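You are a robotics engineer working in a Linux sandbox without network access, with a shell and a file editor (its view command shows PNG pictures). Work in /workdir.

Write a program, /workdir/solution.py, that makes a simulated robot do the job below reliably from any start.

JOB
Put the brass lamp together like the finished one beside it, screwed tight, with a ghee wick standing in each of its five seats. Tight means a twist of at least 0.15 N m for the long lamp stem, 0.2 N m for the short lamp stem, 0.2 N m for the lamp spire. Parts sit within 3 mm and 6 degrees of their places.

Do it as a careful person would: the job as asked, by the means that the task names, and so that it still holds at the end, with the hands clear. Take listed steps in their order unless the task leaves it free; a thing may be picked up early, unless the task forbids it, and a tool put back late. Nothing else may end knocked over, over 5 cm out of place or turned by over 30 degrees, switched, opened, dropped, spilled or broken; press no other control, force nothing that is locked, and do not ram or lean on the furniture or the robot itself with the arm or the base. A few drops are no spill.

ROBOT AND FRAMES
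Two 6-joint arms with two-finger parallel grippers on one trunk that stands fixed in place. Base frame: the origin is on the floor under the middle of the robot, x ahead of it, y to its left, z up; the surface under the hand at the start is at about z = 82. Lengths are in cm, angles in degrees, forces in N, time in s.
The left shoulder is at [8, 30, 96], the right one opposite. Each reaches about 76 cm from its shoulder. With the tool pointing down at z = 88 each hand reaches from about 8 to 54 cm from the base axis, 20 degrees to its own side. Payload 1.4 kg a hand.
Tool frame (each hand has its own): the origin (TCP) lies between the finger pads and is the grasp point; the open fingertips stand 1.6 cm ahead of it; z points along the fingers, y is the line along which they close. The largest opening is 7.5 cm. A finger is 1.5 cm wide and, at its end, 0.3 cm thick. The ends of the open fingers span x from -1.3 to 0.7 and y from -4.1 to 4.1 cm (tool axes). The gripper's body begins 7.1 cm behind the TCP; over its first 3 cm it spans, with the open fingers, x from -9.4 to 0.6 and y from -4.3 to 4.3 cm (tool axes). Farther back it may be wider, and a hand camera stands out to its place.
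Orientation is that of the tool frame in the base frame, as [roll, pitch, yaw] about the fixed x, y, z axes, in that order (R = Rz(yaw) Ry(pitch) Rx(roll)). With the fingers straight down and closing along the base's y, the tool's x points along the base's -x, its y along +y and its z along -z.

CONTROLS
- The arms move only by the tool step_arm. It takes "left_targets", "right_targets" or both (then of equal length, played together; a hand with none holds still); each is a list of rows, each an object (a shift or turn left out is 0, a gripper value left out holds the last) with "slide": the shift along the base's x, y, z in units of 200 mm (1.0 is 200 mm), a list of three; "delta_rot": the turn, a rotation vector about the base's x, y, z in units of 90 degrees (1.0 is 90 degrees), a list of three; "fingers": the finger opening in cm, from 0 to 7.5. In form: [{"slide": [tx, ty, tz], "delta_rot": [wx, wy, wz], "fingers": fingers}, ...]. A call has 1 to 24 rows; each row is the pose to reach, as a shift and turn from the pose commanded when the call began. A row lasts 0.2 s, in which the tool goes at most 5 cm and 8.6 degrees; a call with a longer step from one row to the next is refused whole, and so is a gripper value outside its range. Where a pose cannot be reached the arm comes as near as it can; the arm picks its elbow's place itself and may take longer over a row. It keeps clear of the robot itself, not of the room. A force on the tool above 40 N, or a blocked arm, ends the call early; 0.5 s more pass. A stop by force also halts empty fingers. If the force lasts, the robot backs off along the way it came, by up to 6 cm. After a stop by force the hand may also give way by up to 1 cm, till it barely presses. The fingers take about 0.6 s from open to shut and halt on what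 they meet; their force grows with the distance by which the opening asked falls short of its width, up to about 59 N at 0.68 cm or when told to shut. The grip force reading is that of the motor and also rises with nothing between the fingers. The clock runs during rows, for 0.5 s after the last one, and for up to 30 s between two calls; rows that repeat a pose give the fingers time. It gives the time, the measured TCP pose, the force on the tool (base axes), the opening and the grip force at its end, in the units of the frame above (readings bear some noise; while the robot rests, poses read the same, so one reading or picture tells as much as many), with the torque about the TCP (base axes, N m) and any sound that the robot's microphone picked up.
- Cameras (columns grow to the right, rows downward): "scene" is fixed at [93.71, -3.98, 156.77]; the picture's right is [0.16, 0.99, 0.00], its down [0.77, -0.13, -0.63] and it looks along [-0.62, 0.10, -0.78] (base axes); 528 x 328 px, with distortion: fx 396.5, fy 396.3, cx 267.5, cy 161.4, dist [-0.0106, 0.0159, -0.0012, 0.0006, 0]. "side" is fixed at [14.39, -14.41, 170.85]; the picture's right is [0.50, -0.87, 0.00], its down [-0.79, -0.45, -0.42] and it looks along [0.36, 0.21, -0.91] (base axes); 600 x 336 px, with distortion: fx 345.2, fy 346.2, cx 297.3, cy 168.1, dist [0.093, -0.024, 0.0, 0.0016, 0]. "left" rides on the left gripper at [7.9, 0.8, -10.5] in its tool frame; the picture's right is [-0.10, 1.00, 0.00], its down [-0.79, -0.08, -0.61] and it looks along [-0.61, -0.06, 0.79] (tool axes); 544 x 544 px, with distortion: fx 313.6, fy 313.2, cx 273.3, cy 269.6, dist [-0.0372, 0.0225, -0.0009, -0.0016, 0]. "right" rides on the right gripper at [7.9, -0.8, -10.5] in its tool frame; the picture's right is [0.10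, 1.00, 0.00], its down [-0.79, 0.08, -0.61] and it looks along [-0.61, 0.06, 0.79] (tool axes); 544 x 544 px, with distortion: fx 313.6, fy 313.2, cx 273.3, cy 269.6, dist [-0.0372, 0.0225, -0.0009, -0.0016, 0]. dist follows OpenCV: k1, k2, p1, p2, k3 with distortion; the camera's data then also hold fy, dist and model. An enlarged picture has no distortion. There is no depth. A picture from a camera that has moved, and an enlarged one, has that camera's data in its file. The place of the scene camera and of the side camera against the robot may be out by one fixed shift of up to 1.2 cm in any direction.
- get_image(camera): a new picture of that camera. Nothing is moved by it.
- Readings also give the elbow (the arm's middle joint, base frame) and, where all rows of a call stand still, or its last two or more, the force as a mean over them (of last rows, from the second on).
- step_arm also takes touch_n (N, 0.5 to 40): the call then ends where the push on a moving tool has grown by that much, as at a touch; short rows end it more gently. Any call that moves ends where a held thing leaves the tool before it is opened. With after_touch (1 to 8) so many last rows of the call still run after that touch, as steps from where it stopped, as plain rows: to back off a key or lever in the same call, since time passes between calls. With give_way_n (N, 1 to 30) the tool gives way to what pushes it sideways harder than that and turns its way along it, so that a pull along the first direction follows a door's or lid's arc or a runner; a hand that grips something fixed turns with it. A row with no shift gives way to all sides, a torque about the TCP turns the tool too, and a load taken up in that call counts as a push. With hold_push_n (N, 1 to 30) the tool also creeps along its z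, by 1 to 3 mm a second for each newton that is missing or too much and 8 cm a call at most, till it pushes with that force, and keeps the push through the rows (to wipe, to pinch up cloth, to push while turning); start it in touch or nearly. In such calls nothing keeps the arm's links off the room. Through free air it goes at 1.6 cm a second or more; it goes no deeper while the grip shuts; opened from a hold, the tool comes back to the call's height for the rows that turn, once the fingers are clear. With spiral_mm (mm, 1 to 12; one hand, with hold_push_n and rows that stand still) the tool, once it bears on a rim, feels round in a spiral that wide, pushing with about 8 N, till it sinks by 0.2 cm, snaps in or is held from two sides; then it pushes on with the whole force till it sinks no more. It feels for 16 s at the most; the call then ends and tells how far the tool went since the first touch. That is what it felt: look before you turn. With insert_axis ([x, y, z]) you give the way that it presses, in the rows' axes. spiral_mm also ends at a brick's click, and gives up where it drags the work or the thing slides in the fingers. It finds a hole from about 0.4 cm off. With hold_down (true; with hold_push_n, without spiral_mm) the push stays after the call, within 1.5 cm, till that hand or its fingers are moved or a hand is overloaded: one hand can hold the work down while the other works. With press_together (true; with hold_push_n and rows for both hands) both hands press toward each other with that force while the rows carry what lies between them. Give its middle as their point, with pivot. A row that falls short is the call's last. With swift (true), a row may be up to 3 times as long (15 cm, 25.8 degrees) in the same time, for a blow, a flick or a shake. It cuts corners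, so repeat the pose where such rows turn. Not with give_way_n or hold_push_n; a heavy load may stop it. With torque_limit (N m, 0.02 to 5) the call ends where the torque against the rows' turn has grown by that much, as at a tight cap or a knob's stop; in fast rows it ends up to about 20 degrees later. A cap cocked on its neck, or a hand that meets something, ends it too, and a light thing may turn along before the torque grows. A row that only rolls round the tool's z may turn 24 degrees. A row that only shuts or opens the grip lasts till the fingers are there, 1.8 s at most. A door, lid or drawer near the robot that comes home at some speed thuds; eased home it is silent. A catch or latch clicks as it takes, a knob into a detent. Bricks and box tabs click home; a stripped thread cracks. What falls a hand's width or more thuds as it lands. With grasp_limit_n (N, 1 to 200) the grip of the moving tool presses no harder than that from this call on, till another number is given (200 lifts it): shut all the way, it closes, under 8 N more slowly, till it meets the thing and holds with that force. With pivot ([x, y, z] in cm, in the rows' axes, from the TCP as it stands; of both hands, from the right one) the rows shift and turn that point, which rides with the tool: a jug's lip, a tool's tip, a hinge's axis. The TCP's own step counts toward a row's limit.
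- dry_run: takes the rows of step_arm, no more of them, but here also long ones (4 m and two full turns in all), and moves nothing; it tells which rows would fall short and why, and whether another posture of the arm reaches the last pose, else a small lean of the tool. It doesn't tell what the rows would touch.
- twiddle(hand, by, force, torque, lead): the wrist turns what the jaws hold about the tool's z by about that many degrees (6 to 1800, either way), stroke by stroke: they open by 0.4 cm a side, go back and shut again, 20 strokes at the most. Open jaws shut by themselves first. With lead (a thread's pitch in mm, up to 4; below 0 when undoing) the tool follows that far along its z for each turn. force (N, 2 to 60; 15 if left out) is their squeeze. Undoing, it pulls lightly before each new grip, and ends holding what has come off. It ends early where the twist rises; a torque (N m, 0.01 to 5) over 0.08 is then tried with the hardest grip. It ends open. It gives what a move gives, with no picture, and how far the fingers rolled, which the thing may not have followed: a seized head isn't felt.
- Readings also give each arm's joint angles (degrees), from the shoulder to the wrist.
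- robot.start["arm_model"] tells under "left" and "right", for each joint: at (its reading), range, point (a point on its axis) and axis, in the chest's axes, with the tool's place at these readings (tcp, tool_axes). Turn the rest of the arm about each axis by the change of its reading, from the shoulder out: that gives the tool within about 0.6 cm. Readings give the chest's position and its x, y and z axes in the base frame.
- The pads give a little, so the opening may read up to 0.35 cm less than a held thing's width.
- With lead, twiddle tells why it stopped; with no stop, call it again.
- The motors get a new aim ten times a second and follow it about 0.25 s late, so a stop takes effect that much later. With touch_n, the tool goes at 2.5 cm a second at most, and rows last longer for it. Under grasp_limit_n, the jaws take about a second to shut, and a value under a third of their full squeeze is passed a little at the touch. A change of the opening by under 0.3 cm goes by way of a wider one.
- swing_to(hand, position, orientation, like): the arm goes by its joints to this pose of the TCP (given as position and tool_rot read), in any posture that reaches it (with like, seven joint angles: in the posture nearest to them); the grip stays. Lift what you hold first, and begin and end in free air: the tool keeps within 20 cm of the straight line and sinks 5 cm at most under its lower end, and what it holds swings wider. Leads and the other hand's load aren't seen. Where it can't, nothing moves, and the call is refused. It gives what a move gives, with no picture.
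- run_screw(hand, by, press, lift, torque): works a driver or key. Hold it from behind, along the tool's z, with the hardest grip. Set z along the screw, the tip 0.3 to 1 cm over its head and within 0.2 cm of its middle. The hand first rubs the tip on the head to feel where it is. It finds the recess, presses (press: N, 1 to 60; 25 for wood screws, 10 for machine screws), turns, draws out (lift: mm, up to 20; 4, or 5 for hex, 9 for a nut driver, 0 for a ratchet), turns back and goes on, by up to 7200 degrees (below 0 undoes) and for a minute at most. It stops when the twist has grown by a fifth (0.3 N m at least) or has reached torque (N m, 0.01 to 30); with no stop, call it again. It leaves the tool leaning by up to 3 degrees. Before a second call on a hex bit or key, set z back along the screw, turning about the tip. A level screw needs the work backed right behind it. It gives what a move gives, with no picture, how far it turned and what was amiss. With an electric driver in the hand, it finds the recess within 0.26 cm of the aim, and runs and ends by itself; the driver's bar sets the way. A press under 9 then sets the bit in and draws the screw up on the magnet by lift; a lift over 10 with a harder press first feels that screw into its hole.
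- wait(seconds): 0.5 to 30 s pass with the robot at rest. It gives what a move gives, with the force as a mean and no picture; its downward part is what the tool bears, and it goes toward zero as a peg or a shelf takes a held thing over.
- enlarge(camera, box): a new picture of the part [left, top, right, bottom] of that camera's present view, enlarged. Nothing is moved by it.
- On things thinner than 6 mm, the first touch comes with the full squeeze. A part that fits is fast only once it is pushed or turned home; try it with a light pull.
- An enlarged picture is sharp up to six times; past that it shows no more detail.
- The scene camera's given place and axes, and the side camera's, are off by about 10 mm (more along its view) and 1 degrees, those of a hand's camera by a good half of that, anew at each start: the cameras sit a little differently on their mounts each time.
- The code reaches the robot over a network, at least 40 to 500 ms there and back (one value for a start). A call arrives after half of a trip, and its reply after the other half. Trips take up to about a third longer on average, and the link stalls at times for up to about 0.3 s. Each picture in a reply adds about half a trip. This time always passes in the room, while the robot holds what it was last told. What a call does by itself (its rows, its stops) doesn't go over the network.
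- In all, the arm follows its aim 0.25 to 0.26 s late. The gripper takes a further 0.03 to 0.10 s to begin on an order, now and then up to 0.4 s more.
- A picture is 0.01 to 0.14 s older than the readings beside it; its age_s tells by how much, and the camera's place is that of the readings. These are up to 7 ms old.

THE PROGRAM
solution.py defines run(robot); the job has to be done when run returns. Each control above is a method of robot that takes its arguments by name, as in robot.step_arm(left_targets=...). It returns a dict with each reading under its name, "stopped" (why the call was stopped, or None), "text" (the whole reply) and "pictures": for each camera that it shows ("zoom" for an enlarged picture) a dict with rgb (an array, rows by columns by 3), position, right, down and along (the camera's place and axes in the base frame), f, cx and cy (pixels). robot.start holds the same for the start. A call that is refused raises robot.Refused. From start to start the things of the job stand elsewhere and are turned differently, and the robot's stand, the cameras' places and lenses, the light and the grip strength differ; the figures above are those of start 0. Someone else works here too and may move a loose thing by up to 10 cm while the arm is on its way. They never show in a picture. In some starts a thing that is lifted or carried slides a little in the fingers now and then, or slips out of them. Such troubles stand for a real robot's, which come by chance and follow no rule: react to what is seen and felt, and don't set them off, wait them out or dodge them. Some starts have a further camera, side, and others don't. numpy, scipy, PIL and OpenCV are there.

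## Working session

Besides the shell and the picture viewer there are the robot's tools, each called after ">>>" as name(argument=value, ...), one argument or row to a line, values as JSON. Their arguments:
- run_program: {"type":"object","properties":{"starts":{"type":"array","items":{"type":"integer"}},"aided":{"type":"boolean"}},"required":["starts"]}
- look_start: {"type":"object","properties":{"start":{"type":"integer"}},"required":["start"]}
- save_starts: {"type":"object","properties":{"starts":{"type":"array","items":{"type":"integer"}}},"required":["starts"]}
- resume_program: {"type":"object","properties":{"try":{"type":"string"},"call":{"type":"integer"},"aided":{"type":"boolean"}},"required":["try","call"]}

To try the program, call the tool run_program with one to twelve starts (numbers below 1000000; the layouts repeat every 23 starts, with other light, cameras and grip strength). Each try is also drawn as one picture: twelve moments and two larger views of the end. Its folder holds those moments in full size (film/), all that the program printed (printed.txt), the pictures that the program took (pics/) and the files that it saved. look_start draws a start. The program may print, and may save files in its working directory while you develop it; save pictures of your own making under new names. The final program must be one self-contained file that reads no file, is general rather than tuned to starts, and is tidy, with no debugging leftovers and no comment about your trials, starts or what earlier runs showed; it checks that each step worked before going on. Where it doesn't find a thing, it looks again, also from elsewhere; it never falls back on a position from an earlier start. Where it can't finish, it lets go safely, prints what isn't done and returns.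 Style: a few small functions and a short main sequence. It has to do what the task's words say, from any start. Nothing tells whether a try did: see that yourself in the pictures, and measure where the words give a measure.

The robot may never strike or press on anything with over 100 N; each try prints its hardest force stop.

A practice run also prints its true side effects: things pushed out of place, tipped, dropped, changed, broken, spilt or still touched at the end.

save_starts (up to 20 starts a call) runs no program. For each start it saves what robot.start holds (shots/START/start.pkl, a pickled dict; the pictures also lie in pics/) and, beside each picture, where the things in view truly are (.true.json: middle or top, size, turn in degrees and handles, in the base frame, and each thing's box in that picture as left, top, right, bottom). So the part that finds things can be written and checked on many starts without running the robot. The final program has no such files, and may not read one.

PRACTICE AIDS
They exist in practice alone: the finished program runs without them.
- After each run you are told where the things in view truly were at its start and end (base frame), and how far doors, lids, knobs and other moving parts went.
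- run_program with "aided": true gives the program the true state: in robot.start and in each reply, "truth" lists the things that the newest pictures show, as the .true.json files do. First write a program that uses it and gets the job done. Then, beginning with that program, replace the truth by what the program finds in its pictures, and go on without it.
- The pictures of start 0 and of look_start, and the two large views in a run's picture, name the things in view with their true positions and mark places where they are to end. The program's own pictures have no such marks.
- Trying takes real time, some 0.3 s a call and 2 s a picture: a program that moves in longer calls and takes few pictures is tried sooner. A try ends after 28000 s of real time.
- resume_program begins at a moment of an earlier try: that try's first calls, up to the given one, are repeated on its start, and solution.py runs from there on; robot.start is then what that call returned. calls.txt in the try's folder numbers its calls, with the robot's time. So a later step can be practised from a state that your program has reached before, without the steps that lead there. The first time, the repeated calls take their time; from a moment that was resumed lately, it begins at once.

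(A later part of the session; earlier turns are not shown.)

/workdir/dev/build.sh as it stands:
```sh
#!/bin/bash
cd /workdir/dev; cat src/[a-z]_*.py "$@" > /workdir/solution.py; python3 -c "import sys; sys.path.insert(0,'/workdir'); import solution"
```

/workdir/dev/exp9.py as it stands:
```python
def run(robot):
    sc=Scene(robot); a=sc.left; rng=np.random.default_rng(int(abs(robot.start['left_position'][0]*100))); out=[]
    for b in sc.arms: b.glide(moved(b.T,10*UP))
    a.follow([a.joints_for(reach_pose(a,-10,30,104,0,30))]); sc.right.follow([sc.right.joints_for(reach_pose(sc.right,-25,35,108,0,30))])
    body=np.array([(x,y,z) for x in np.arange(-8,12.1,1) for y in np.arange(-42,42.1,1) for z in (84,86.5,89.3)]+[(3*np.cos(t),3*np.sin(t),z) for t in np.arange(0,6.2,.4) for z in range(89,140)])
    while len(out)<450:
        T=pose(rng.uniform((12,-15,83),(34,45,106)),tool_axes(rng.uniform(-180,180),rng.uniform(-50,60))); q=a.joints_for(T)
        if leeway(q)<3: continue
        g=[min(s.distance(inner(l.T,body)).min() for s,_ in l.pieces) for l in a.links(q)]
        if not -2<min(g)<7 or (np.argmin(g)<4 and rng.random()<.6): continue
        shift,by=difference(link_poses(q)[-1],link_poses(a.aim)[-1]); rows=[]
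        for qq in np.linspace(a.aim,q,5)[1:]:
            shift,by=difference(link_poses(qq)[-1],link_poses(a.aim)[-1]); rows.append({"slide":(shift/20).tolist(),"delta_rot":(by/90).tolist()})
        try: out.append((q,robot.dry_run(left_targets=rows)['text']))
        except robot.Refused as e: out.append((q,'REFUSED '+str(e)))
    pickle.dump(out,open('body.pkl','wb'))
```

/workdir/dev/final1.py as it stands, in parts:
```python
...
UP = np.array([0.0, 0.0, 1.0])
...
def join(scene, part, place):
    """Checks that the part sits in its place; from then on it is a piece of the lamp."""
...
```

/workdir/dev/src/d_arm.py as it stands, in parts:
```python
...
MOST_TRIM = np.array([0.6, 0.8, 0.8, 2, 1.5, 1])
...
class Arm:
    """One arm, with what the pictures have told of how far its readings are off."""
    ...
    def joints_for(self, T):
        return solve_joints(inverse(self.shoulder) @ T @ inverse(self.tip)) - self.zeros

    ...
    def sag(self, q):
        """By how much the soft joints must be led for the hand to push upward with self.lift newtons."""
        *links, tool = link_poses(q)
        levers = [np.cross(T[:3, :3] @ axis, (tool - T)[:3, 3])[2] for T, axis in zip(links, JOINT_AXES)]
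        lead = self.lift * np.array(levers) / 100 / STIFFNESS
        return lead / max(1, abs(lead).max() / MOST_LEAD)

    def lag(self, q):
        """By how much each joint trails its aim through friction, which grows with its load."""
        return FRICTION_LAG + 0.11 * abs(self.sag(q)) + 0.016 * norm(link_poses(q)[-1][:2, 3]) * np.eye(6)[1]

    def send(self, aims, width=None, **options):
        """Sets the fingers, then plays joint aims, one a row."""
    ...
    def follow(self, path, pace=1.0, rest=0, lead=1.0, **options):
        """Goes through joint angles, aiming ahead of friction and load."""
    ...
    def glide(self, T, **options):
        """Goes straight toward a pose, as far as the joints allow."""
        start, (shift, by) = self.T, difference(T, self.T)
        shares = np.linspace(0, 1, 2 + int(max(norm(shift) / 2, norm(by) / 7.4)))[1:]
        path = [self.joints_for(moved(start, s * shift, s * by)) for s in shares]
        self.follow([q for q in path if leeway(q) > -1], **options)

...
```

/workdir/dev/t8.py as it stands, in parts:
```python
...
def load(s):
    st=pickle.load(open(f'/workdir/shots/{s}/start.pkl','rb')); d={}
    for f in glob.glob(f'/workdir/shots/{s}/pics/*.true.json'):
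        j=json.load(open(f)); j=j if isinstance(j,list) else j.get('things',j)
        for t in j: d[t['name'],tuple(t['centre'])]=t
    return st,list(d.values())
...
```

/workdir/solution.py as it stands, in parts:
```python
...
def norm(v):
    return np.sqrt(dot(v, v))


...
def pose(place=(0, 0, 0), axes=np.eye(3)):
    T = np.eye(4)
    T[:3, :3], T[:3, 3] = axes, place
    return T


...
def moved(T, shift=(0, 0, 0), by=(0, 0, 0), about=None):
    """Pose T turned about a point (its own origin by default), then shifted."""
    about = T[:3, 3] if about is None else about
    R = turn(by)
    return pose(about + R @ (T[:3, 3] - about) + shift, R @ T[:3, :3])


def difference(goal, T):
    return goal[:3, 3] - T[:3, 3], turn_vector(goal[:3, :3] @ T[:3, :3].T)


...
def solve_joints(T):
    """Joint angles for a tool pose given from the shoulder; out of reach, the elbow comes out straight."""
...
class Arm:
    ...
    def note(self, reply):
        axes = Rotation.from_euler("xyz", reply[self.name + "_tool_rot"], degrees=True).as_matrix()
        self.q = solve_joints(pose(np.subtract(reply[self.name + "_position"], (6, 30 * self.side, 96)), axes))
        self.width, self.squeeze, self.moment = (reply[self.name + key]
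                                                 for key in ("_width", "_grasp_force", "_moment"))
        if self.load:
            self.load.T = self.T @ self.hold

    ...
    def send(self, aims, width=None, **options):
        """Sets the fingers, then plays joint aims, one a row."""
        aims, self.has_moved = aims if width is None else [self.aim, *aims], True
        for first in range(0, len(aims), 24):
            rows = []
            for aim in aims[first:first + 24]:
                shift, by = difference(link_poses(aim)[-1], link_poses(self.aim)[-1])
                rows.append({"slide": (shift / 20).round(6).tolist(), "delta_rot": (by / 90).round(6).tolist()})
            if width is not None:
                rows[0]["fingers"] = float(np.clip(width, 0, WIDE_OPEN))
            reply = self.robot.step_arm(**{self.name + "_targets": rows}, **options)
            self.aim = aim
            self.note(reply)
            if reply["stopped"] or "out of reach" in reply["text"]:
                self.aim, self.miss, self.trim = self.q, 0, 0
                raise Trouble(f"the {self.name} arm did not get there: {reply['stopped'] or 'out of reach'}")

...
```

```bash
cd /workdir/runs; grep -B6 -A2 "blocked" 020_start55/log.txt | cut -c1-260; grep blocked 008_start14/printed.txt 012_start14/printed.txt | cut -c1-200; ls 028_start207/pics | grep -E "^0?(47[01]|52[34]|58[67])"; ls 0*/rec.pkl | wc -l; ls /workdir/dev
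```

```text
[365]   -> stroke 0.15 short stem [([55.6, 21.2, 98.0], -115.0, 0, 93.7)] | foot [([55.6, 21.2, 84.2], -21.0, 0, 82.0)]
[367]  look l tip 0.21 0.8 | lamp m82 d0.18 [56.09 22.22 82.  ] tilt0.0 e[0.49 1.02 0.  ] dt0 | short m91 d0.13 [56.01 22.12 93.86] tilt0.5 e[0.44 0.94 0.16] dt0
[368]   -> grip w3.44 f56.2 at[-0.12 -0.04  0.24]
[371]   -> stroke 0.43 short stem [([56.5, 21.9, 98.0], 143.0, 0, 93.7)] | foot [([56.5, 21.9, 84.2], -41.0, 0, 82.0)]
[373]  look l tip 0.44 0.6 | lamp m93 d0.15 [56.7  22.85 82.  ] tilt0.0 e[0.2  0.95 0.  ] dt0 | short m88 d0.08 [56.74 22.87 93.79] tilt0.6 e[0.29 0.97 0.09] dt1
[375]   -> grip w3.43 f56.0 at[-0.01 -0.15  0.29]
[376] TROUBLE the left arm was stopped: stopped in row 12 (left hand): the arm was blocked; the commanded pose is now the measured one ['attempt', 'assemble', 'mount', 'screw_tight', 'stroke', 'follow', 'send']
[376] free_hand left
[381] free_hand right
--
[432]   -> stroke 0.27 short stem [([56.1, 22.1, 98.0], 0.0, 0, 93.7)] | foot [([56.1, 22.1, 84.2], 177.0, 0, 82.0)]
[434]  look l tip 0.49 1.5 | lamp m90 d0.10 [56.14 22.87 82.  ] tilt0.0 e[0.04 0.77 0.  ] dt0 | short m87 d0.13 [56.26 22.95 93.78] tilt0.4 e[0.18 0.87 0.08] dt0
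[437]   -> grip w3.44 f56.1 at[-0.15 -0.06  0.35]
[440]   -> stroke 0.42 short stem [([57.1, 21.6, 98.0], -97.0, 0, 93.7)] | foot [([57.1, 21.6, 84.2], 82.0, 0, 82.0)]
[442]  look l tip 0.65 0.5 | lamp m90 d0.04 [57.24 22.91 82.  ] tilt0.0 e[0.14 1.31 0.  ] dt0 | short m88 d0.06 [57.35 22.92 93.76] tilt0.5 e[0.28 1.33 0.06] dt1
[445]   -> grip w3.42 f56.2 at[-0.13 -0.07  0.31]
[446] TROUBLE the left arm was stopped: stopped in row 13 (left hand): the arm was blocked; the commanded pose is now the measured one ['attempt', 'assemble', 'mount', 'screw_tight', 'stroke', 'follow', 'send']
[446] free_hand left
[451] free_hand right
--
[761]   -> stroke 0.13 spire [([53.8, 21.1, 104.6], -82.0, 0, 101.1)] | foot [([53.8, 21.1, 84.2], -97.0, 0, 82.0)]
[763]  look l tip 0.33 0.8 | lamp m82 d0.19 [54.16 22.05 82.  ] tilt0.0 e[0.36 0.95 0.  ] dt0 | spire m81 d0.13 [ 54.18  22.08 101.24] tilt0.1 e[0.38 0.98 0.14] dt0
[766]   -> grip w2.9 f55.9 at[-0.14 -0.05  0.03]
[769]   -> stroke 0.35 spire [([54.5, 21.3, 104.6], 164.0, 0, 101.1)] | foot [([54.5, 21.3, 84.2], 170.0, 0, 82.0)]
[771]  look l tip 0.41 0.9 | lamp m53 d0.01 [54.75 22.29 82.  ] tilt0.0 e[0.25 0.99 0.  ] dt0 | spire m82 d0.09 [ 54.72  22.28 101.3 ] tilt0.2 e[0.22 0.99 0.2 ] dt0
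[774]   -> grip w2.92 f56.0 at[-0.27 -0.04  0.15]
[775] TROUBLE the left arm was stopped: stopped in row 13 (left hand): the arm was blocked; the commanded pose is now the measured one ['attempt', 'assemble', 'mount', 'screw_tight', 'stroke', 'follow', 'send']
[775] free_hand left
[780] free_hand right
008_start14/printed.txt:[55] STOPPED stopped in row 3 (left hand): the arm was blocked (hand on something outside); the commanded pose is now the measured one
008_start14/printed.txt:[55] TEXT ['stops so far: 1', 'stopped in row 3 (left hand): the arm was blocked (hand on something outside); the commanded pose is now the measured one']
012_start14/printed.txt:[103] STOPPED stopped in row 24 (left hand): the arm was blocked; the commanded pose is now the measured one
72
__pycache__
build.sh
dbg.py
dbg2.py
drop.out
drop.py
ed.py
exp1.py
exp10.py
exp2.py
exp3.py
exp4.py
exp5.py
exp6.py
exp7.py
exp8.py
exp9.py
fake.py
final1.py
fitk.py
geom_old.py
lg.sh
lib0.py
mont.py
mv.py
p.out
prof.json
prof_new.json
reach.py
rect.py
res.sh
rl.py
rp.py
src
src_old1
src_old2
src_old3
src_old4
src_old5
src_old6
src_old7
sv.py
t1.py
t10.py
t11.py
t12.py
t13.py
t14.py
t15.py
t15.sh
t16.py
t16.sh
t17.py
t18.py
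t19.py
t2.py
t20.py
t21.py
t22.py
t23.py
t24.py
t25.py
t26.py
t27.py
t28.py
t29.py
t3.py
t30.py
t31.py
t32.py
t33.py
t34.py
t4.py
t5.py
t6.py
t7.py
t8.py
t9.py
tc.py
tidy.py
tidy2.py
v0.py
```

```bash
cd /workdir/dev && cat > t35.py <<'E'
import sys,pickle,glob; sys.path.insert(0,'/workdir')
from solution import *
np.set_printoptions(precision=1,suppress=True,linewidth=200)
def meas(a,s): return pose(np.subtract(a[s+'_position'],(6,30 if s=='left' else -30,96)),Rotation.from_euler('xyz',a[s+'_tool_rot'],degrees=True).as_matrix())
out=[]
for f in sorted(glob.glob('/workdir/runs/02[01357]*/rec.pkl')):
    F=open(f,'rb'); i=0
    try:
        n,k,a=pickle.load(F); cmd=meas(a,'left'); prev=cmd
        while 1:
            n,k,a=pickle.load(F); i+=1
            if n=='step_arm' and 'left_targets' in k:
                r=k['left_targets'][-1]; c0=cmd; cmd=moved(cmd,np.array(r['slide'])*20,np.array(r['delta_rot'])*90); m=meas(a,'left')
                d=difference(cmd,m); out.append((f.split('/')[3],i,len(k['left_targets']),a['stopped'],norm(d[0]),norm(d[1]),solve_joints(cmd)-solve_joints(m),norm(difference(m,prev)[0]),norm(difference(cmd,c0)[0]),d[0],a['left_contact_force'])); prev=m
                if a['stopped']: cmd=m
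    except EOFError: pass
pickle.dump(out,open('/tmp/calls.pkl','wb'))
for o in out:
    if o[3] and 'block' in o[3]: print(o)
ok=[o for o in out if not o[3]]
print(len(ok))
print('by pos');[print(o) for o in sorted(ok,key=lambda o:-o[4])[:4]]
print('by up');[print(o) for o in sorted(ok,key=lambda o:-o[9][2])[:10]]
print('by rot');[print(o) for o in sorted(ok,key=lambda o:-o[5])[:4]]
J=np.array([o[6] for o in ok]); print(J.min(0),J.max(0))
E
python3 t35.py | sed 's/np.float64//g; s/array//g' | sed -E 's/([0-9]\.[0-9])[0-9]+/\1/g'
```

```text
('020_start55', 376, 12, 'stopped in row 12 (left hand): the arm was blocked; the commanded pose is now the measured one', (11.2), (21.7), ([ 0.3,  4.6,  2.9, 15.4, -1.1,  2.7]), (1.7), (12.5), ([-6.5,  0.3, -9.1]), [-0.3, 0.3, 0.0])
('020_start55', 446, 13, 'stopped in row 13 (left hand): the arm was blocked; the commanded pose is now the measured one', (10.7), (19.7), ([ 0.1,  4.4,  3.7, 12.4,  0.5,  2.1]), (2.3), (13.6), ([-5.9,  0.6, -8.9]), [-2.2, -0.4, 0.5])
('020_start55', 775, 13, 'stopped in row 13 (left hand): the arm was blocked; the commanded pose is now the measured one', (9.5), (18.3), ([ 0.1,  4.5,  3. , 12.1,  0.3,  4.1]), (1.2), (10.3), ([-5.1,  0.7, -8.1]), [-1.0, 0.0, 0.0])
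22153
by pos
('021_start92', 527, 24, None, (32.6), (124.4), ([  37. ,  -82. ,   90.4,   -5.6, -106.9,  147.8]), (2.8), (27.1), ([-32.4,   1.7,   3.4]), [-14.1, 5.1, 5.3])
('021_start92', 515, 24, None, (30.5), (111.2), ([ 26.6, -73.4,  68.4,  -4.6, -89.8, 118. ]), (0.8), (26.6), ([-28.7,   4.4,   9.5]), [0.1, 0.9, -0.4])
('021_start92', 539, 19, None, (27.6), (40.4), ([ 92.8, -31.1, -17. ,  43.9, -89.5,  83.7]), (0.0), (12.3), ([ 6. , 19.2, 19. ]), [0.8, 0.4, 2.1])
('021_start92', 516, 4, None, (27.1), (111.5), ([ 38.5, -51.4,  31.5,  33.8, -98.4, 133.8]), (9.2), (10.0), ([-26.1,   3. ,   6.9]), [6.6, -4.2, 6.8])
by up
('021_start92', 539, 19, None, (27.6), (40.4), ([ 92.8, -31.1, -17. ,  43.9, -89.5,  83.7]), (0.0), (12.3), ([ 6. , 19.2, 19. ]), [0.8, 0.4, 2.1])
('021_start92', 537, 14, None, (19.9), (34.3), ([ 50.2, -13.4, -27.1,  31.1, -56.8,  55.3]), (0.0), (20.2), ([10.1,  8.1, 15.2]), [0.8, -0.2, 2.8])
('021_start92', 535, 10, None, (15.9), (43.5), ([  0.9,  -9.3, -27.7,  28.8, -14. , -36.2]), (6.5), (12.8), ([-3.3, -7. , 13.9]), [0.4, 0.1, 2.8])
('021_start92', 515, 24, None, (30.5), (111.2), ([ 26.6, -73.4,  68.4,  -4.6, -89.8, 118. ]), (0.8), (26.6), ([-28.7,   4.4,   9.5]), [0.1, 0.9, -0.4])
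('021_start92', 531, 11, None, (8.9), (21.2), ([ 12.9,  -2.7, -15.2,   3.3, -14.9,   0.8]), (20.3), (12.7), ([ 4.2, -0.5,  7.9]), [3.2, -4.7, 3.0])
('021_start92', 533, 12, None, (8.7), (21.3), ([ 17.6,  -7.1,  -8.3,   1.3, -24.9,   3.1]), (14.9), (15.2), ([ 4.2, -0.7,  7.6]), [0.3, -3.2, 1.4])
('027_start129', 468, 10, None, (7.6), (10.4), ([ 0.1, -4.1, -2.3, -4. ,  0.9,  0.2]), (2.3), (10.5), ([ 2.2, -0.8,  7.3]), [1.2, -0.1, -8.3])
('027_start121', 592, 9, None, (7.3), (10.5), ([ 0. , -4.2, -1.1, -5.3,  0.4, -0.1]), (3.4), (10.1), ([ 1.9, -0.9,  7. ]), [0.3, 1.0, -8.6])
('021_start92', 516, 4, None, (27.1), (111.5), ([ 38.5, -51.4,  31.5,  33.8, -98.4, 133.8]), (9.2), (10.0), ([-26.1,   3. ,   6.9]), [6.6, -4.2, 6.8])
('021_start106', 423, 10, None, (7.0), (9.7), ([ 0.1, -3.8, -2.2, -3.8,  0.8,  0. ]), (2.8), (10.6), ([ 2.1, -0.8,  6.7]), [5.1, -3.1, -7.0])
by rot
('021_start92', 527, 24, None, (32.6), (124.4), ([  37. ,  -82. ,   90.4,   -5.6, -106.9,  147.8]), (2.8), (27.1), ([-32.4,   1.7,   3.4]), [-14.1, 5.1, 5.3])
('021_start92', 516, 4, None, (27.1), (111.5), ([ 38.5, -51.4,  31.5,  33.8, -98.4, 133.8]), (9.2), (10.0), ([-26.1,   3. ,   6.9]), [6.6, -4.2, 6.8])
('021_start92', 515, 24, None, (30.5), (111.2), ([ 26.6, -73.4,  68.4,  -4.6, -89.8, 118. ]), (0.8), (26.6), ([-28.7,   4.4,   9.5]), [0.1, 0.9, -0.4])
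('020_start91', 592, 9, None, (24.0), (49.3), ([ 33.9, -53.6,  90.9, -12.3, -54. ,  74.6]), (0.2), (23.0), ([-19.6,   5.7, -12.8]), [0.8, 0.0, -0.4])
[ -13.1  -82.   -28.2  -50.8 -106.9  -36.2] [ 92.8  47.9  90.9  43.9   6.9 147.8]
```

```bash
cd /workdir/dev && python3 - <<'E' | sed 's/np.float64//g; s/array//g' | sed -E 's/([0-9]\.[0-9])[0-9]+/\1/g'
import pickle,numpy as np
np.set_printoptions(precision=1,suppress=True,linewidth=200)
out=pickle.load(open('/tmp/calls.pkl','rb'))
ok=[o for o in out if not o[3] and o[0]>='023']
print(len(ok))
print('by pos');[print(o) for o in sorted(ok,key=lambda o:-o[4])[:4]]
print('by up');[print(o) for o in sorted(ok,key=lambda o:-o[9][2])[:14]]
print('by rot');[print(o) for o in sorted(ok,key=lambda o:-o[5])[:4]]
J=np.array([o[6] for o in ok]); print(J.min(0),J.max(0))
for j in (1,2,3):
    print('joint',j+1);[print(o) for o in sorted(ok,key=lambda o:o[6][j])[:3]];[print(o) for o in sorted(ok,key=lambda o:-o[6][j])[:3]]
E
```

```text
14430
by pos
('023_start93', 657, 12, None, (17.6), (15.7), ([ -4.3,  21.3,   9.8, -15.9,   0.3,  -0.3]), (1.2), (6.0), ([  0.8,  -2.9, -17.4]), [-2.3, -1.7, 10.5])
('023_start93', 578, 22, None, (17.1), (9.9), ([ -4.8,  17.4,  11.2, -22.5,   5.6,  -4.4]), (0.2), (3.8), ([  3.7,  -1.6, -16.7]), [-5.6, -1.5, 10.7])
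('023_start93', 570, 22, None, (17.0), (9.4), ([ -4.8,  16.9,  11.6, -22.9,   5.4,  -4.4]), (0.2), (3.9), ([  3.7,  -1.7, -16.5]), [-4.5, -1.3, 10.5])
('023_start93', 626, 22, None, (16.9), (9.6), ([ -4.8,  17.5,  10.8, -22.5,   5.2,  -4.7]), (0.2), (3.6), ([  3.7,  -1.7, -16.5]), [-3.5, -0.7, 9.8])
by up
('027_start129', 468, 10, None, (7.6), (10.4), ([ 0.1, -4.1, -2.3, -4. ,  0.9,  0.2]), (2.3), (10.5), ([ 2.2, -0.8,  7.3]), [1.2, -0.1, -8.3])
('027_start121', 592, 9, None, (7.3), (10.5), ([ 0. , -4.2, -1.1, -5.3,  0.4, -0.1]), (3.4), (10.1), ([ 1.9, -0.9,  7. ]), [0.3, 1.0, -8.6])
('025_start109', 490, 9, None, (6.9), (9.5), ([-0.1, -3.6, -2. , -3.9, -0.8, -0.1]), (3.2), (9.6), ([ 1.5, -1.3,  6.7]), [-2.1, 1.6, -8.3])
('027_start123', 503, 9, None, (7.0), (10.0), ([-0.4, -3.9, -1.4, -4.7, -0.2, -0. ]), (3.0), (9.7), ([ 1.6, -1.7,  6.6]), [8.9, -6.6, -7.6])
('023_start51', 915, 8, None, (7.4), (15.5), ([-1.1, -3.3, -3.2, -2.6, -7. ,  7. ]), (2.8), (8.6), ([ 0.6, -3.4,  6.6]), [-2.3, 1.7, -8.7])
('027_start126', 638, 10, None, (6.8), (9.8), ([-0.1, -4.1, -1.2, -4.5, -0.2, -0. ]), (3.0), (10.4), ([ 1.6, -1.4,  6.6]), [9.2, -6.1, -6.4])
('027_start122', 516, 9, None, (6.8), (9.6), ([-0. , -3.7, -2.3, -3.7,  0. , -0.1]), (2.5), (9.5), ([ 2. , -1.3,  6.4]), [-0.9, -0.1, -8.8])
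('027_start130', 671, 8, None, (6.8), (9.9), ([-0.1, -3.9, -2. , -4.1,  0.3,  0. ]), (2.9), (8.7), ([ 2.1, -1.3,  6.4]), [6.1, -3.6, -6.7])
('023_start92', 438, 8, None, (6.5), (8.7), ([-0.1, -4.1, -1.8, -2.8, -0.2, -0.2]), (2.7), (8.8), ([ 1.4, -1.2,  6.2]), [-0.2, 0.1, -8.6])
('025_start114', 472, 9, None, (6.4), (9.0), ([-0. , -3.6, -2.4, -3.1, -0. , -0.1]), (2.6), (9.5), ([ 1.8, -1.3,  6.1]), [6.2, -5.2, -6.6])
('023_start51', 922, 1, None, (6.4), (14.8), ([-1.1, -5.7,  1.2, -6.5, -5.3,  6.7]), (0.5), (0.8), ([-0.2, -2.1,  6.1]), [-3.4, 0.5, -8.4])
('023_start51', 920, 1, None, (6.4), (15.1), ([-1.1, -5.7,  1.7, -7.1, -5.8,  6.7]), (1.7), (0.4), ([-0.1, -2.3,  6. ]), [8.6, -2.6, -1.1])
('023_start51', 929, 1, None, (6.2), (14.6), ([-1.1, -5. ,  0.9, -6.8, -5.1,  6.7]), (0.3), (0.5), ([ 0.1, -2.2,  5.8]), [-0.7, 0.2, -7.5])
('023_start51', 921, 1, None, (6.1), (14.3), ([-1. , -5.1,  0.6, -5.9, -5.3,  6.8]), (0.1), (0.4), ([-0.1, -2.1,  5.8]), [-6.1, 2.7, -11.1])
by rot
('023_start51', 897, 13, None, (8.8), (18.9), ([-1.3,  2.3,  4.3,  9.5, -8.1,  8.3]), (0.5), (9.1), ([-6.1, -1.1, -6.4]), [-3.9, 1.9, 8.2])
('023_start51', 625, 12, None, (8.5), (18.0), ([-1.2,  1.2,  4.5,  9.6, -7.5,  7.9]), (2.7), (10.9), ([-7.1, -0.3, -4.8]), [5.1, -2.7, 7.9])
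('023_start51', 535, 12, None, (8.3), (17.9), ([ 0.2,  5.6, -1.2, 13.8, -1.7,  2.4]), (1.4), (9.3), ([-5.8,  1.7, -5.7]), [-4.7, 0.8, 13.7])
('027_start126', 540, 21, None, (8.7), (17.9), ([-0.1,  5.4,  2.6,  8.4,  3.8, -1.6]), (1.6), (9.6), ([-3.5,  1.3, -8. ]), [-5.9, 0.6, 11.9])
[-13.1  -8.4 -28.2 -50.8  -8.4 -18. ] [ 9.8 47.9 27.7 22.   6.9 14.6]
joint 2
('023_start51', 1133, 4, None, (2.6), (9.8), ([ -2.6,  -8.4,  14.1, -14.8,  -1.1,  13.7]), (0.5), (0.0), ([-1.2, -1.9,  1.4]), [5.1, -4.8, 2.9])
('023_start51', 1132, 1, None, (2.4), (10.0), ([ -2.6,  -8.3,  15.1, -15.2,  -1. ,  13.8]), (0.2), (0.1), ([-1.3, -1.8,  0.9]), [2.4, -1.5, 1.1])
('023_start51', 1131, 1, None, (2.3), (9.5), ([ -2.6,  -8.1,  14.8, -15.2,  -0.6,  13.2]), (0.1), (0.5), ([-1.2, -1.8,  0.9]), [-2.0, 3.3, -2.1])
('023_start93', 670, 4, None, (14.2), (2.6), ([  2.6,  47.9,  -2.2, -43.2,  -2.5,   2.5]), (6.7), (6.7), ([  4.6,  -2.4, -13.3]), [-1.6, -0.1, 2.9])
('023_start93', 514, 2, None, (14.1), (2.5), ([  0.2,  47.2,  -5.5, -39.2,   0.1,   0.4]), (4.1), (4.2), ([  4.7,  -2.3, -13.2]), [0.3, -2.5, 3.2])
('023_start93', 516, 1, None, (14.0), (2.4), ([  0.4,  47.1,  -8.1, -36.5,  -0.4,   0.6]), (1.5), (1.4), ([  4.7,  -2.3, -13.1]), [-1.7, 0.8, 1.6])
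joint 3
('023_start93', 797, 1, None, (14.3), (1.4), ([  2.5,  29.7, -28.2,  -0. ,  -1.8,   2.2]), (1.3), (1.3), ([  5.3,  -2.6, -13.1]), [-6.4, 6.5, 0.5])
('023_start93', 802, 1, None, (13.4), (1.4), ([  2.4,  27.5, -25.6,  -0.4,  -1.5,   1.9]), (0.1), (0.7), ([  5.1,  -2.5, -12.2]), [-3.4, 6.3, -0.6])
('023_start93', 803, 4, None, (13.5), (1.5), ([  2.3,  27.5, -25.3,  -0.6,  -1.6,   1.9]), (0.2), (0.0), ([  4.9,  -2.5, -12.3]), [0.1, 0.9, -0.4])
('023_start93', 542, 4, None, (13.5), (1.6), ([ -3.6,   2.1,  27.7, -27.8,   2.2,  -3.2]), (1.6), (2.0), ([  4.5,  -2.5, -12.5]), [2.8, 0.2, 2.0])
('023_start93', 921, 8, None, (14.3), (3.5), ([-12.7,   9.6,  27.3, -50.2,   2.8, -15. ]), (4.6), (4.7), ([  4.1,  -3.2, -13.4]), [1.8, -1.0, 1.0])
('023_start93', 944, 12, None, (14.3), (3.6), ([-12.8,  10. ,  27. , -49.7,   2.9, -14.8]), (12.1), (12.4), ([  4.1,  -3.2, -13.4]), [1.9, 0.2, 1.8])
joint 4
('023_start93', 668, 11, None, (14.1), (2.1), ([  2.4,  42.6,  10.4, -50.8,  -2.2,   2.2]), (27.2), (27.5), ([  4.6,  -2.6, -13.1]), [2.1, -0.7, 2.1])
('023_start93', 945, 1, None, (14.4), (3.3), ([-13. ,  10.1,  27. , -50.5,   3.8, -15.2]), (0.0), (0.3), ([  4.3,  -3.1, -13.5]), [0.0, 2.3, 2.2])
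('023_start93', 901, 1, None, (14.4), (3.5), ([-13. ,  10.3,  26.5, -50.3,   3.5, -15.2]), (0.0), (0.6), ([  4.3,  -3.1, -13.5]), [-0.1, -0.2, 0.8])
('023_start51', 1125, 23, None, (7.8), (14.6), ([-1.6, 10.5, -8.9, 22. ,  0.2, 13.7]), (2.2), (8.4), ([-4.1, -0.8, -6.6]), [-5.2, -2.9, 8.6])
('023_start51', 1126, 3, None, (2.4), (10.1), ([ -1.7,  10.9, -21.9,  19.1,  -3.8,  13.7]), (0.4), (7.9), ([-1.3, -2. ,  0.3]), [-13.5, -0.3, -1.0])
('023_start51', 1127, 1, None, (2.5), (10.3), ([ -1.7,  10.6, -22.1,  19. ,  -3.8,  13.6]), (0.3), (0.0), ([-1.3, -2.1,  0.6]), [5.4, 0.3, 1.5])
```

```bash
cd /workdir/dev && cat > exp11.py <<'E'


def run(robot):
    np.set_printoptions(precision=1, suppress=True, linewidth=200)
    print(robot.start["text"].split("right_position")[0])
    robot.start["pictures"] = robot.get_image(camera="left")["pictures"]
    arm = Arm(robot, "left"); q0 = arm.q.copy(); T0 = arm.T
    class R:
        def step_arm(s, **k):
            r = robot.step_arm(**k); s.r = r; s.n = len(k["left_targets"]); return r
    arm.robot = spy = R()
    for trim, pace in ((0, 0.3), (-1, 0.3), (1, 0.3), (-1, 0.15), (-1, 0.6)):
        arm.lift, arm.trim = 6.5, trim * MOST_TRIM * [0, 1, 1, 1, 0, 0]
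        try:
            arm.glide(moved(T0, 2 * UP), pace=pace)
            print(trim, pace, "ok", spy.n, arm.aim - arm.q, (arm.T - T0)[:3, 3], spy.r["left_contact_force"], arm.width)
        except Trouble as t:
            print(trim, pace, str(t)[30:70], spy.n, (arm.T - T0)[:3, 3], spy.r["left_contact_force"], arm.width)
        arm.lift = arm.trim = 0
        arm.follow([q0], pace=0.2)
        print("  back", (arm.T - T0)[:3, 3], spy.r["left_contact_force"])
E
./build.sh exp11.py
```

```text
(no output)
```

>>> resume_program(
  try="028_start207",
  call=475,
  aided=true,
)

```text
start 207: the program ran to its end; ended at 926 s after 11 calls; force stops 0; side effects: nl dish is still touched; picture: runs/030_start207/film.png
truly, at the start (base frame, cm): lamp foot middle [54.4, 23.5, 84.2], turned 71.0 degrees; lamp collar middle [52.5, -14.0, 83.6], turned -90.0 degrees; oil dish middle [55.9, -2.2, 84.2], turned -70.0 degrees; ghee wick middle [39.0, 11.6, 83.6], turned -46.0 degrees; ghee wick middle [39.7, 1.7, 84.5], turned -69.0 degrees; ghee wick middle [42.4, -3.1, 84.5], turned 118.0 degrees; ghee wick middle [42.6, -11.3, 84.5], turned 125.0 degrees; ghee wick middle [39.0, -18.2, 84.5], turned -35.0 degrees; long lamp stem middle [60.1, -17.9, 87.7], turned 178.0 degrees; short lamp stem middle [39.0, 21.5, 86.3], turned 31.0 degrees; lamp spire middle [34.6, 1.9, 85.5], turned -158.0 degrees; finished brass lamp middle [53.3, 43.1, 95.1], turned -101.0 degrees; onion middle [53.0, -53.0, 85.9], turned -90.0 degrees; lamp board middle [51.5, -6.0, 82.4], turned -90.0 degrees; ginger root middle [46.0, -59.0, 83.4], turned -10.0 degrees; garlic bulb middle [56.0, -60.0, 84.6], turned -50.0 degrees
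truly, at the end (base frame, cm): lamp foot middle [56.8, 22.1, 84.2], turned 92.0 degrees; lamp collar middle [56.7, 22.1, 93.0], turned 98.0 degrees; oil dish middle [56.2, -2.5, 84.2], turned -68.0 degrees; ghee wick middle [39.0, 11.6, 83.6], turned -46.0 degrees; ghee wick middle [39.7, 1.7, 84.5], turned -69.0 degrees; ghee wick middle [42.4, -3.1, 84.5], turned 118.0 degrees; ghee wick middle [42.6, -11.3, 84.5], turned 125.0 degrees; ghee wick middle [39.0, -18.2, 84.5], turned -35.0 degrees; long lamp stem middle [56.8, 22.1, 90.1], turned -101.0 degrees; short lamp stem middle [56.8, 22.1, 98.0], turned -161.0 degrees; lamp spire middle [34.6, 1.9, 85.5], turned -158.0 degrees; lamp board middle [51.5, -6.0, 82.4], turned -90.0 degrees; right burner knob middle [76.6, 5.9, 87.3], turned to 0.0 degrees (shut 0.0, open 180.0); milk pan middle [75.0, -34.0, 86.9], turned -110.0 degrees; lighter button middle [81.7, 21.8, 91.6], slid to -0.0 (shut 0.0, open 1.4); right pan support middle [94.3, 2.9, 91.9], turned -90.0 degrees
truly, parts that move: right burner knob turns from 0 (shut) to 180 (open) degrees: 0 at the start, 0 to 0 on the way, 0 at the end; lighter button slides from 0 (shut) to 14 (open) mm: -0 at the start, -0 to -0 on the way, -0 at the end; left burner knob turns from 0 (shut) to 180 (open) degrees: 0 at the start, 0 to 0 on the way, 0 at the end; left store cupboard door turns from 0 (shut) to 108 (open) degrees: 0 at the start, 0 to 0 on the way, 0 at the end; right store cupboard door turns from 0 (shut) to 108 (open) degrees: 0 at the start, 0 to 0 on the way, 0 at the end; right pot cupboard door turns from 0 (shut) to 108 (open) degrees: 0 at the start, 0 to 0 on the way, 0 at the end
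time: 897.6
left_position: [55.82, -2.95, 87.42]
left_tool_rot: [-179.2, 49.6, 147.3]
left_contact_force: [1.4, -1.2, -0.3]
left_mean force: [1.92, -1.29, 0.02]
left_moment: [-0.01, 0.07, -0.05]
left_width: 2.45
left_grasp_force: 59.4
left_joint angles: [33.4, 44.5, 0.0, 79.0, 6.9, 89.7, 0.5]
left_elbow: [23.15, 18.83, 114.65]

0 0.3 : stopped in row 9 (left hand): the arm  9 [-1.   0.6  0.9] [0.9, 0.2, -2.6] 2.45
  back [ 0.1 -0.1  0. ] [1.2, -1.0, 0.7]
-1 0.3 : stopped in row 12 (left hand): the arm 12 [ 1.1 -0.6  3.3] [1.5, -0.4, -2.5] 2.45
  back [ 0.3 -0.2  0.1] [4.7, -2.9, 0.9]
1 0.3 : stopped in row 8 (left hand): the arm  8 [-0.4  0.3  0.7] [1.2, -0.5, -2.6] 2.45
  back [ 0.3 -0.2  0.1] [1.9, -1.9, 0.9]
-1 0.15 : stopped in row 23 (left hand): the arm 23 [ 1.1 -0.9  3.5] [1.1, -0.2, -3.4] 2.45
  back [ 0.5 -0.3  0.2] [5.5, -4.1, 0.7]
-1 0.6 : stopped in row 6 (left hand): the arm  6 [ 1.2 -1.   4. ] [-0.1, 0.3, -3.1] 2.42
  back [ 0.3 -0.3  0.1] [5.2, -3.1, 1.0]
```

```bash
cd /workdir/dev && cp final1.py /workdir/solution.py && python3 - <<'E' | sed 's/np.float64//g; s/array//g' | sed -E 's/([0-9]\.[0-9])[0-9]+/\1/g'
import pickle,numpy as np,cv2
np.set_printoptions(precision=1,suppress=True,linewidth=200)
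out=pickle.load(open('/tmp/calls.pkl','rb'))
ok=[o for o in out if not o[3] and o[0]>='025']
F=np.array([np.linalg.norm(o[10]) for o in ok]); P=np.array([o[4] for o in ok]); R=np.array([o[5] for o in ok]); J=np.array([o[6] for o in ok])
for lo in range(0,16):
    m=(F>=lo)&(F<lo+1)
    print(lo,m.sum(),'pos',np.sort(P[m])[-4:],'rot',np.sort(R[m])[-3:],'J',abs(J[m]).max(0))
E
```

```text
0 569 pos [1.2 1.2 1.4 1.5] rot [2.8 3.  3.1] J [0.6 1.7 3.1 3.3 1.5 1. ]
1 1412 pos [2.  2.1 2.5 2.6] rot [4.1 5.2 5.4] J [1.7 2.  3.4 4.5 3.6 3. ]
2 1464 pos [2.7 2.8 2.9 4.3] rot [5.9 6.5 8. ] J [1.6 2.1 2.3 4.6 4.3 2.7]
3 1360 pos [3.6 3.7 3.8 4. ] rot [7.3 7.8 8. ] J [2.  2.3 3.2 5.3 2.4 3.2]
4 1144 pos [4.2 4.3 4.4 4.8] rot [8.3 8.3 8.9] J [0.8 3.  3.6 5.7 3.2 2.9]
5 861 pos [4.8 5.  5.3 5.4] rot [ 9.5  9.7 12.1] J [1.3 3.4 2.8 8.1 2.6 2.5]
6 663 pos [4.7 5.1 5.2 5.3] rot [9.2 9.3 9.3] J [1.  3.6 3.1 6.1 3.9 2. ]
7 511 pos [5.6 5.6 5.7 7.6] rot [10.1 10.1 14. ] J [1.  3.8 3.6 8.9 2.2 3.1]
8 376 pos [7.4 7.7 8.2 8.4] rot [10.5 15.3 16.5] J [ 0.7  4.2  3.3 10.2  3.4  2.4]
9 299 pos [8.  8.1 8.7 9.2] rot [16.3 16.8 17.1] J [ 0.8  5.1  3.6 10.4  4.5  3.5]
10 312 pos [8.1 8.3 8.9 9. ] rot [16.7 17.  17. ] J [ 0.7  5.5  3.6 10.9  5.   3.9]
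11 342 pos [8.5 8.6 8.7 8.8] rot [16.7 17.5 17.9] J [ 0.8  6.2  4.4 10.8  5.5  3.8]
12 334 pos [8.7 8.8 9.  9.7] rot [17.3 17.7 17.9] J [0.9 6.4 4.3 9.6 5.6 2.9]
13 183 pos [8.8 8.8 8.8 8.9] rot [17.6 17.8 18. ] J [0.6 5.9 3.7 8.4 5.3 2.3]
14 73 pos [8.8 8.8 8.9 8.9] rot [15.4 15.5 17.5] J [0.7 5.8 3.5 8.  4.2 2.4]
15 13 pos [5.6 5.8 8.9 9. ] rot [ 9.8 15.4 15.5] J [0.6 6.  3.3 7.3 2.7 0.7]
```

```bash
cd /workdir/dev && cat > exp11.py <<'E'


def run(robot):
    np.set_printoptions(precision=1, suppress=True, linewidth=200)
    robot.start["pictures"] = robot.get_image(camera="left")["pictures"]
    arm = Arm(robot, "left"); q0 = arm.q.copy(); T0 = arm.T
    class R:
        def step_arm(s, **k):
            r = robot.step_arm(**k); s.r = r; s.n = len(k["left_targets"]); return r
    arm.robot = spy = R()
    arm.lift = 6.5
    q = arm.joints_for(moved(T0, 2 * UP)); full = q + arm.sag(q) + np.sign(q - q0) * (abs(q - q0) > 0.1) * arm.lag(q)
    def show(tag): 
        print(tag, arm.aim - arm.q, "%.1f %.1f" % tuple(map(norm, arm.trail)), (arm.T - T0)[:3, 3], spy.r["left_contact_force"], spy.r["left_moment"])
    try:
        for s in np.arange(0.3, 1.3, 0.07):
            arm.send([q0 + s * (full - q0)]); show("%.2f" % s)
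    except Trouble as t:
        print(t); show("stop")
    arm.lift = 0
    arm.follow([q0], pace=0.2)
    try:
        arm.send(list(np.linspace(arm.aim, full, 10)[1:]) + [full] * 6); show("rest")
    except Trouble as t:
        print(t); show("stop")
    arm.follow([q0], pace=0.2)
E
./build.sh exp11.py
```

```text
(no output)
```

>>> resume_program(
  try="028_start207",
  call=475,
  aided=true,
)

```text
start 207: the program ran to its end; ended at 914 s after 12 calls; force stops 0; side effects: nl dish is still touched; picture: runs/031_start207/film.png
truly, at the start (base frame, cm): lamp foot middle [54.4, 23.5, 84.2], turned 71.0 degrees; lamp collar middle [52.5, -14.0, 83.6], turned -90.0 degrees; oil dish middle [55.9, -2.2, 84.2], turned -70.0 degrees; ghee wick middle [39.0, 11.6, 83.6], turned -46.0 degrees; ghee wick middle [39.7, 1.7, 84.5], turned -69.0 degrees; ghee wick middle [42.4, -3.1, 84.5], turned 118.0 degrees; ghee wick middle [42.6, -11.3, 84.5], turned 125.0 degrees; ghee wick middle [39.0, -18.2, 84.5], turned -35.0 degrees; long lamp stem middle [60.1, -17.9, 87.7], turned 178.0 degrees; short lamp stem middle [39.0, 21.5, 86.3], turned 31.0 degrees; lamp spire middle [34.6, 1.9, 85.5], turned -158.0 degrees; finished brass lamp middle [53.3, 43.1, 95.1], turned -101.0 degrees; onion middle [53.0, -53.0, 85.9], turned -90.0 degrees; lamp board middle [51.5, -6.0, 82.4], turned -90.0 degrees; ginger root middle [46.0, -59.0, 83.4], turned -10.0 degrees; garlic bulb middle [56.0, -60.0, 84.6], turned -50.0 degrees
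truly, at the end (base frame, cm): lamp foot middle [56.8, 22.1, 84.2], turned 92.0 degrees; lamp collar middle [56.7, 22.1, 93.0], turned 98.0 degrees; oil dish middle [56.2, -2.5, 84.3], turned -69.0 degrees; ghee wick middle [39.0, 11.6, 83.6], turned -46.0 degrees; ghee wick middle [39.7, 1.7, 84.5], turned -69.0 degrees; ghee wick middle [42.4, -3.1, 84.5], turned 118.0 degrees; ghee wick middle [42.6, -11.3, 84.5], turned 125.0 degrees; ghee wick middle [39.0, -18.2, 84.5], turned -35.0 degrees; long lamp stem middle [56.8, 22.1, 90.1], turned -101.0 degrees; short lamp stem middle [56.8, 22.1, 98.0], turned -161.0 degrees; lamp spire middle [34.6, 1.9, 85.5], turned -158.0 degrees; lamp board middle [51.5, -6.0, 82.4], turned -90.0 degrees; right burner knob middle [76.6, 5.9, 87.3], turned to 0.0 degrees (shut 0.0, open 180.0); milk pan middle [75.0, -34.0, 86.9], turned -110.0 degrees; lighter button middle [81.7, 21.8, 91.6], slid to -0.0 (shut 0.0, open 1.4); right pan support middle [94.3, 2.9, 91.9], turned -90.0 degrees
truly, parts that move: right burner knob turns from 0 (shut) to 180 (open) degrees: 0 at the start, 0 to 0 on the way, 0 at the end; lighter button slides from 0 (shut) to 14 (open) mm: -0 at the start, -0 to -0 on the way, -0 at the end
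0.30 [ 0.1 -1.4 -1.3 -0.7 -0.2  0. ] 2.8 3.5 [-0.1  0.   0.1] [-4.6, 3.1, -5.3] [-0.1, -0.19, -0.05]
0.37 [ 0.1 -1.7 -1.7 -0.9 -0.1 -0. ] 3.4 4.2 [-0.1  0.   0.3] [0.4, -0.3, -6.0] [-0.13, -0.17, -0.07]
0.44 [ 0.  -2.1 -1.9 -1.3 -0.1 -0. ] 4.1 5.2 [-0.2  0.1  0.3] [-1.7, 0.5, -6.2] [-0.14, -0.16, 0.0]
0.51 [ 0.  -2.4 -2.1 -1.6 -0.2 -0. ] 4.7 6.1 [-0.1  0.1  0.3] [5.2, -3.7, -5.4] [-0.08, -0.12, -0.02]
0.58 [ 0.  -2.7 -2.  -2.8 -0.2  0.1] 5.4 7.5 [-0.3  0.2  0.4] [-2.7, 1.9, -7.5] [-0.1, -0.12, -0.04]
0.65 [-0.1 -3.1 -2.2 -3.1 -0.1  0. ] 6.0 8.4 [-0.3  0.3  0.4] [-0.5, 1.4, -8.1] [-0.06, -0.15, 0.04]
0.72 [ 0.  -3.1 -2.3 -3.7 -0.3  0.2] 6.3 9.1 [-0.3  0.2  0.8] [5.5, -3.8, -8.8] [-0.06, 0.08, -0.01]
the left arm did not get there: stopped in row 1 (left hand): the arm was blocked; the commanded pose is now the measured one
stop [0. 0. 0. 0. 0. 0.] 0.0 0.0 [-1.   0.6 -0. ] [-2.0, 1.4, -1.3] [-0.02, -0.02, -0.02]
the left arm did not get there: stopped in row 15 (left hand): the arm was blocked; the commanded pose is now the measured one
stop [0. 0. 0. 0. 0. 0.] 0.0 0.0 [-0.2  0.1  1.3] [1.5, -1.4, -2.5] [-0.08, -0.05, 0.01]
```

```bash
cd /workdir/dev && cp final1.py /workdir/solution.py && python3 - <<'E' | sed 's/np.float64//g; s/array//g' | sed -E 's/([0-9]\.[0-9])[0-9]+/\1/g'
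import pickle,numpy as np,itertools
np.set_printoptions(precision=1,suppress=True,linewidth=200)
out=pickle.load(open('/tmp/calls.pkl','rb'))
for r,g in itertools.groupby([o for o in out if o[0]>='021' and o[0] not in('021_start92','023_start93','023_start51','023_start49')],key=lambda o:o[0]):
    print(r,' '.join(f'{o[1]}/{o[2]}:{o[4]:.1f}' for o in g if o[9][2]>3.6))
E
grep -B12 -A2 "STOPPED" /workdir/runs/012_start14/printed.txt | cut -c1-200 | head -40
```

```text
021_start100 419/8:6.2 420/17:4.3 424/1:4.1 433/5:4.3 453/17:31.7
021_start103 74/6:4.8 633/8:7.1 634/18:4.7 638/1:4.8 640/1:4.1 641/1:4.3 645/1:4.1 649/1:4.1 650/1:4.1 651/1:4.1 652/1:4.2 653/1:4.2 661/5:5.1
021_start106 423/10:7.1 424/18:4.3 428/2:4.2 429/1:4.1 430/1:4.4 431/1:4.1 432/1:4.3 433/1:4.4 434/1:4.4 446/5:4.5
021_start107 75/6:4.6 507/8:6.1 508/16:4.5 512/1:3.9 521/1:3.9 526/1:4.3 533/1:4.0 538/1:4.0 539/1:3.8 543/1:3.8 551/5:4.1
021_start110 50/8:5.7 51/19:4.0 425/8:6.1 430/1:4.9 431/1:4.2 445/4:4.4
021_start93 49/6:5.0
021_start94 50/5:4.9
023_start56 479/8:5.9 480/18:5.0 484/2:4.4 493/4:4.7
023_start65 50/7:5.6 414/7:5.3
023_start66 
023_start92 438/8:6.5 439/20:3.8 443/1:4.1 444/1:3.8
023_start94 53/6:4.9 425/7:5.6
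025_start101 
025_start105 50/7:5.7 471/7:5.3
025_start109 77/6:4.6 490/9:6.9 491/20:4.5 495/1:4.7 496/1:4.4 497/1:4.5 498/1:4.5 502/1:4.4 503/1:4.4 504/1:4.1 508/1:4.6 509/1:4.8 514/1:4.4 515/1:4.8 519/1:4.0 528/4:4.5
025_start114 73/6:4.0 250/5:4.2 472/9:6.5 473/17:4.2 480/1:4.0 487/1:3.9 496/6:4.2
025_start49 371/7:4.5 857/8:6.2 862/1:4.2 865/1:4.0 866/1:4.0 868/1:4.2 876/7:4.8 889/1:4.0 892/1:4.2 898/1:4.1 899/1:4.1 907/5:4.3
025_start51 462/8:6.1 467/1:4.5 468/1:4.1 487/7:4.6 489/1:3.9 490/1:4.2 492/1:3.9 493/1:4.5 494/1:4.5 495/1:4.4 499/3:4.4 502/1:4.4 503/1:4.5 511/4:4.2
025_start66 426/7:5.1
025_start93 49/6:5.1 458/6:4.8
027_start119 128/6:4.0 524/8:5.9
027_start121 592/9:7.4 593/17:5.0 597/2:4.6 598/1:4.1 599/1:4.5 600/1:5.0 601/1:4.8 609/7:5.6 610/1:5.0 611/1:4.8 612/1:4.8 620/7:5.6 621/1:4.4 622/1:4.6 623/1:4.1 624/1:4.1 628/4:4.1 632/4:5.1
027_start122 516/9:6.9 517/15:4.6 521/1:4.5 523/1:4.2 524/1:4.8 525/1:4.8 529/1:4.1 538/6:4.6
027_start123 503/9:7.0 504/20:4.6 508/1:4.5 509/1:4.1 510/1:4.3 511/1:3.9 512/1:4.6 513/1:4.3 515/1:5.0 519/1:4.0 520/1:4.0 521/1:4.7 532/4:4.6
027_start126 71/6:5.1 638/10:6.9 639/18:5.0 643/1:4.7 644/1:4.6 645/1:3.8 646/1:5.0 647/1:5.5 648/1:5.3 649/1:4.4 650/1:4.1 651/1:4.1 652/1:5.0 660/6:5.0
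027_start127 95/6:4.1 531/8:6.0
027_start129 249/5:3.9 468/10:7.7 469/18:4.4 473/1:4.5 474/1:4.7 478/1:4.4 488/5:4.5
027_start130 74/6:4.7 671/8:6.8 672/17:4.2 676/1:5.4 677/1:5.1 678/1:5.2 679/1:4.9 680/1:4.6 681/1:4.6 682/1:4.8 683/1:4.7 684/1:4.3 688/4:4.2 692/4:5.3
0 0 f0 [-0.6  0.8 -0.5] f [-6.   0.6 -0.4] [ 0.18 -0.4   0.08] dz [ 0.02  0.01 -0.09] rel 333.0 85.5 foot ([47.1, 16.3, 84.3], -84.0, 1)
3 0 f0 [ 7.3 -4.1  3.2] f [-7.3 -0.8  2.4] [ 0.29 -0.49  0.08] dz [-0.02 -0.03 -0.08] rel 219.0 85.5 foot ([47.6, 15.8, 84.2], -79.0, 0)
10 0 f0 [0.7 0.3 9.5] f [-7.1  1.2  9.5] [ 0.19 -0.58  0.1 ] dz [-0.46  0.3  -0.24] rel 111.0 85.4 foot ([47.7, 15.8, 84.2], -79.0, 0)
20 0.2 f0 [-0.9 -0.1 18.5] f [-5.4  1.4 18.9] [ 0.12 -0.51  0.1 ] dz [-0.59  0.39 -0.43] rel 1.0 85.3 foot ([47.8, 15.6, 84.2], -79.0, 0)
3 0 f0 [-4.1  5.1  0.8] f [-7.   0.3  1.8] [ 0.29 -0.55  0.08] dz [ 0.07 -0.   -0.18] rel 245.0 85.3 foot ([48.3, 15.1, 84.2], -73.0, 1)
20 0 f0 [ 1.7 -1.  19.8] f [-5.2  1.9 19.4] [ 0.02 -0.4   0.06] dz [-0.58  0.43 -0.41] rel 137.0 85.2 foot ([48.4, 15.0, 84.2], -73.0, 0)
[55] STOPPED stopped in row 15 (left hand): the torque grew by the amount asked; the commanded pose is now the measured one
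20 0.2 f0 [ 2.8 -2.4 19.8] f [0.6 0.4 1.4] [ 0.08  0.03 -0.05] dz [-0.35  0.22  0.  ] rel 56.0 85.2 foot ([48.6, 14.9, 84.2], -72.0, 0)
[63] STOPPED stopped in row 6 (left hand): the torque grew by the amount asked; the commanded pose is now the measured one
20 0.2 f0 [ 1.4 -3.1 20.2] f [-1.2  0.8 -0.5] [ 0.04 -0.02  0.03] dz [ 0.02  0.13 -0.12] rel 35.0 85.2 foot ([48.6, 14.9, 84.2], -72.0, 0)
0 0 f0 [0.5 0.9 1.8] f [-3.1 -2.7  0.4] [0.02 0.32 0.16] dz [-0.42 -0.32 -0.04] rel 33.0 85.2 foot ([48.6, 14.2, 84.2], -180.0, 0)
10 0 f0 [-2.   0.7 10.2] f [-3.4 -2.3  9.5] [ 0.   -0.03  0.39] dz [-0.17 -0.51 -0.23] rel 28.0 85.2 foot ([48.9, 13.3, 84.2], 77.0, 0)
20 0 f0 [ 0.4  0.  18.4] f [-1.1 -1.6 18.3] [ 0.   -0.08  0.52] dz [ 1.12 -0.07 -0.6 ] rel 27.0 85.2 foot ([50.6, 12.8, 84.2], -24.0, 0)
[95] STOPPED stopped in row 2 (left hand): the torque grew by the amount asked; the commanded pose is now the measured one
20 0.25 f0 [ 1.6 -0.3 20.7] f [-6.6  5.4 -0.7] [-0.02 -0.29 -0.19] dz [-0.06  0.41 -0.21] rel 28.0 85.2 foot ([50.6, 13.1, 84.2], -25.0, 0)
[103] STOPPED stopped in row 24 (left hand): the arm was blocked; the commanded pose is now the measured one
28 0 f0 [-1.6  1.3 25.3] f [ 1.3 -0.5  1.4] [ 0.03 -0.16  0.06] dz [ 2.07 -0.47 -0.91] rel 28.0 85.2 foot ([53.0, 12.3, 84.2], -112.0, 0)
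[111] STOPPED stopped in row 5 (left hand): the torque grew by the amount asked; the commanded pose is now the measured one
28 0.3 f0 [ 1.4 -3.2 29. ] f [-4.8  3.1  1.2] [ 0.18  0.24 -0.08] dz [ 0.3   0.32 -0.57] rel 28.0 85.2 foot ([53.1, 12.5, 84.2], -112.0, 0)
```

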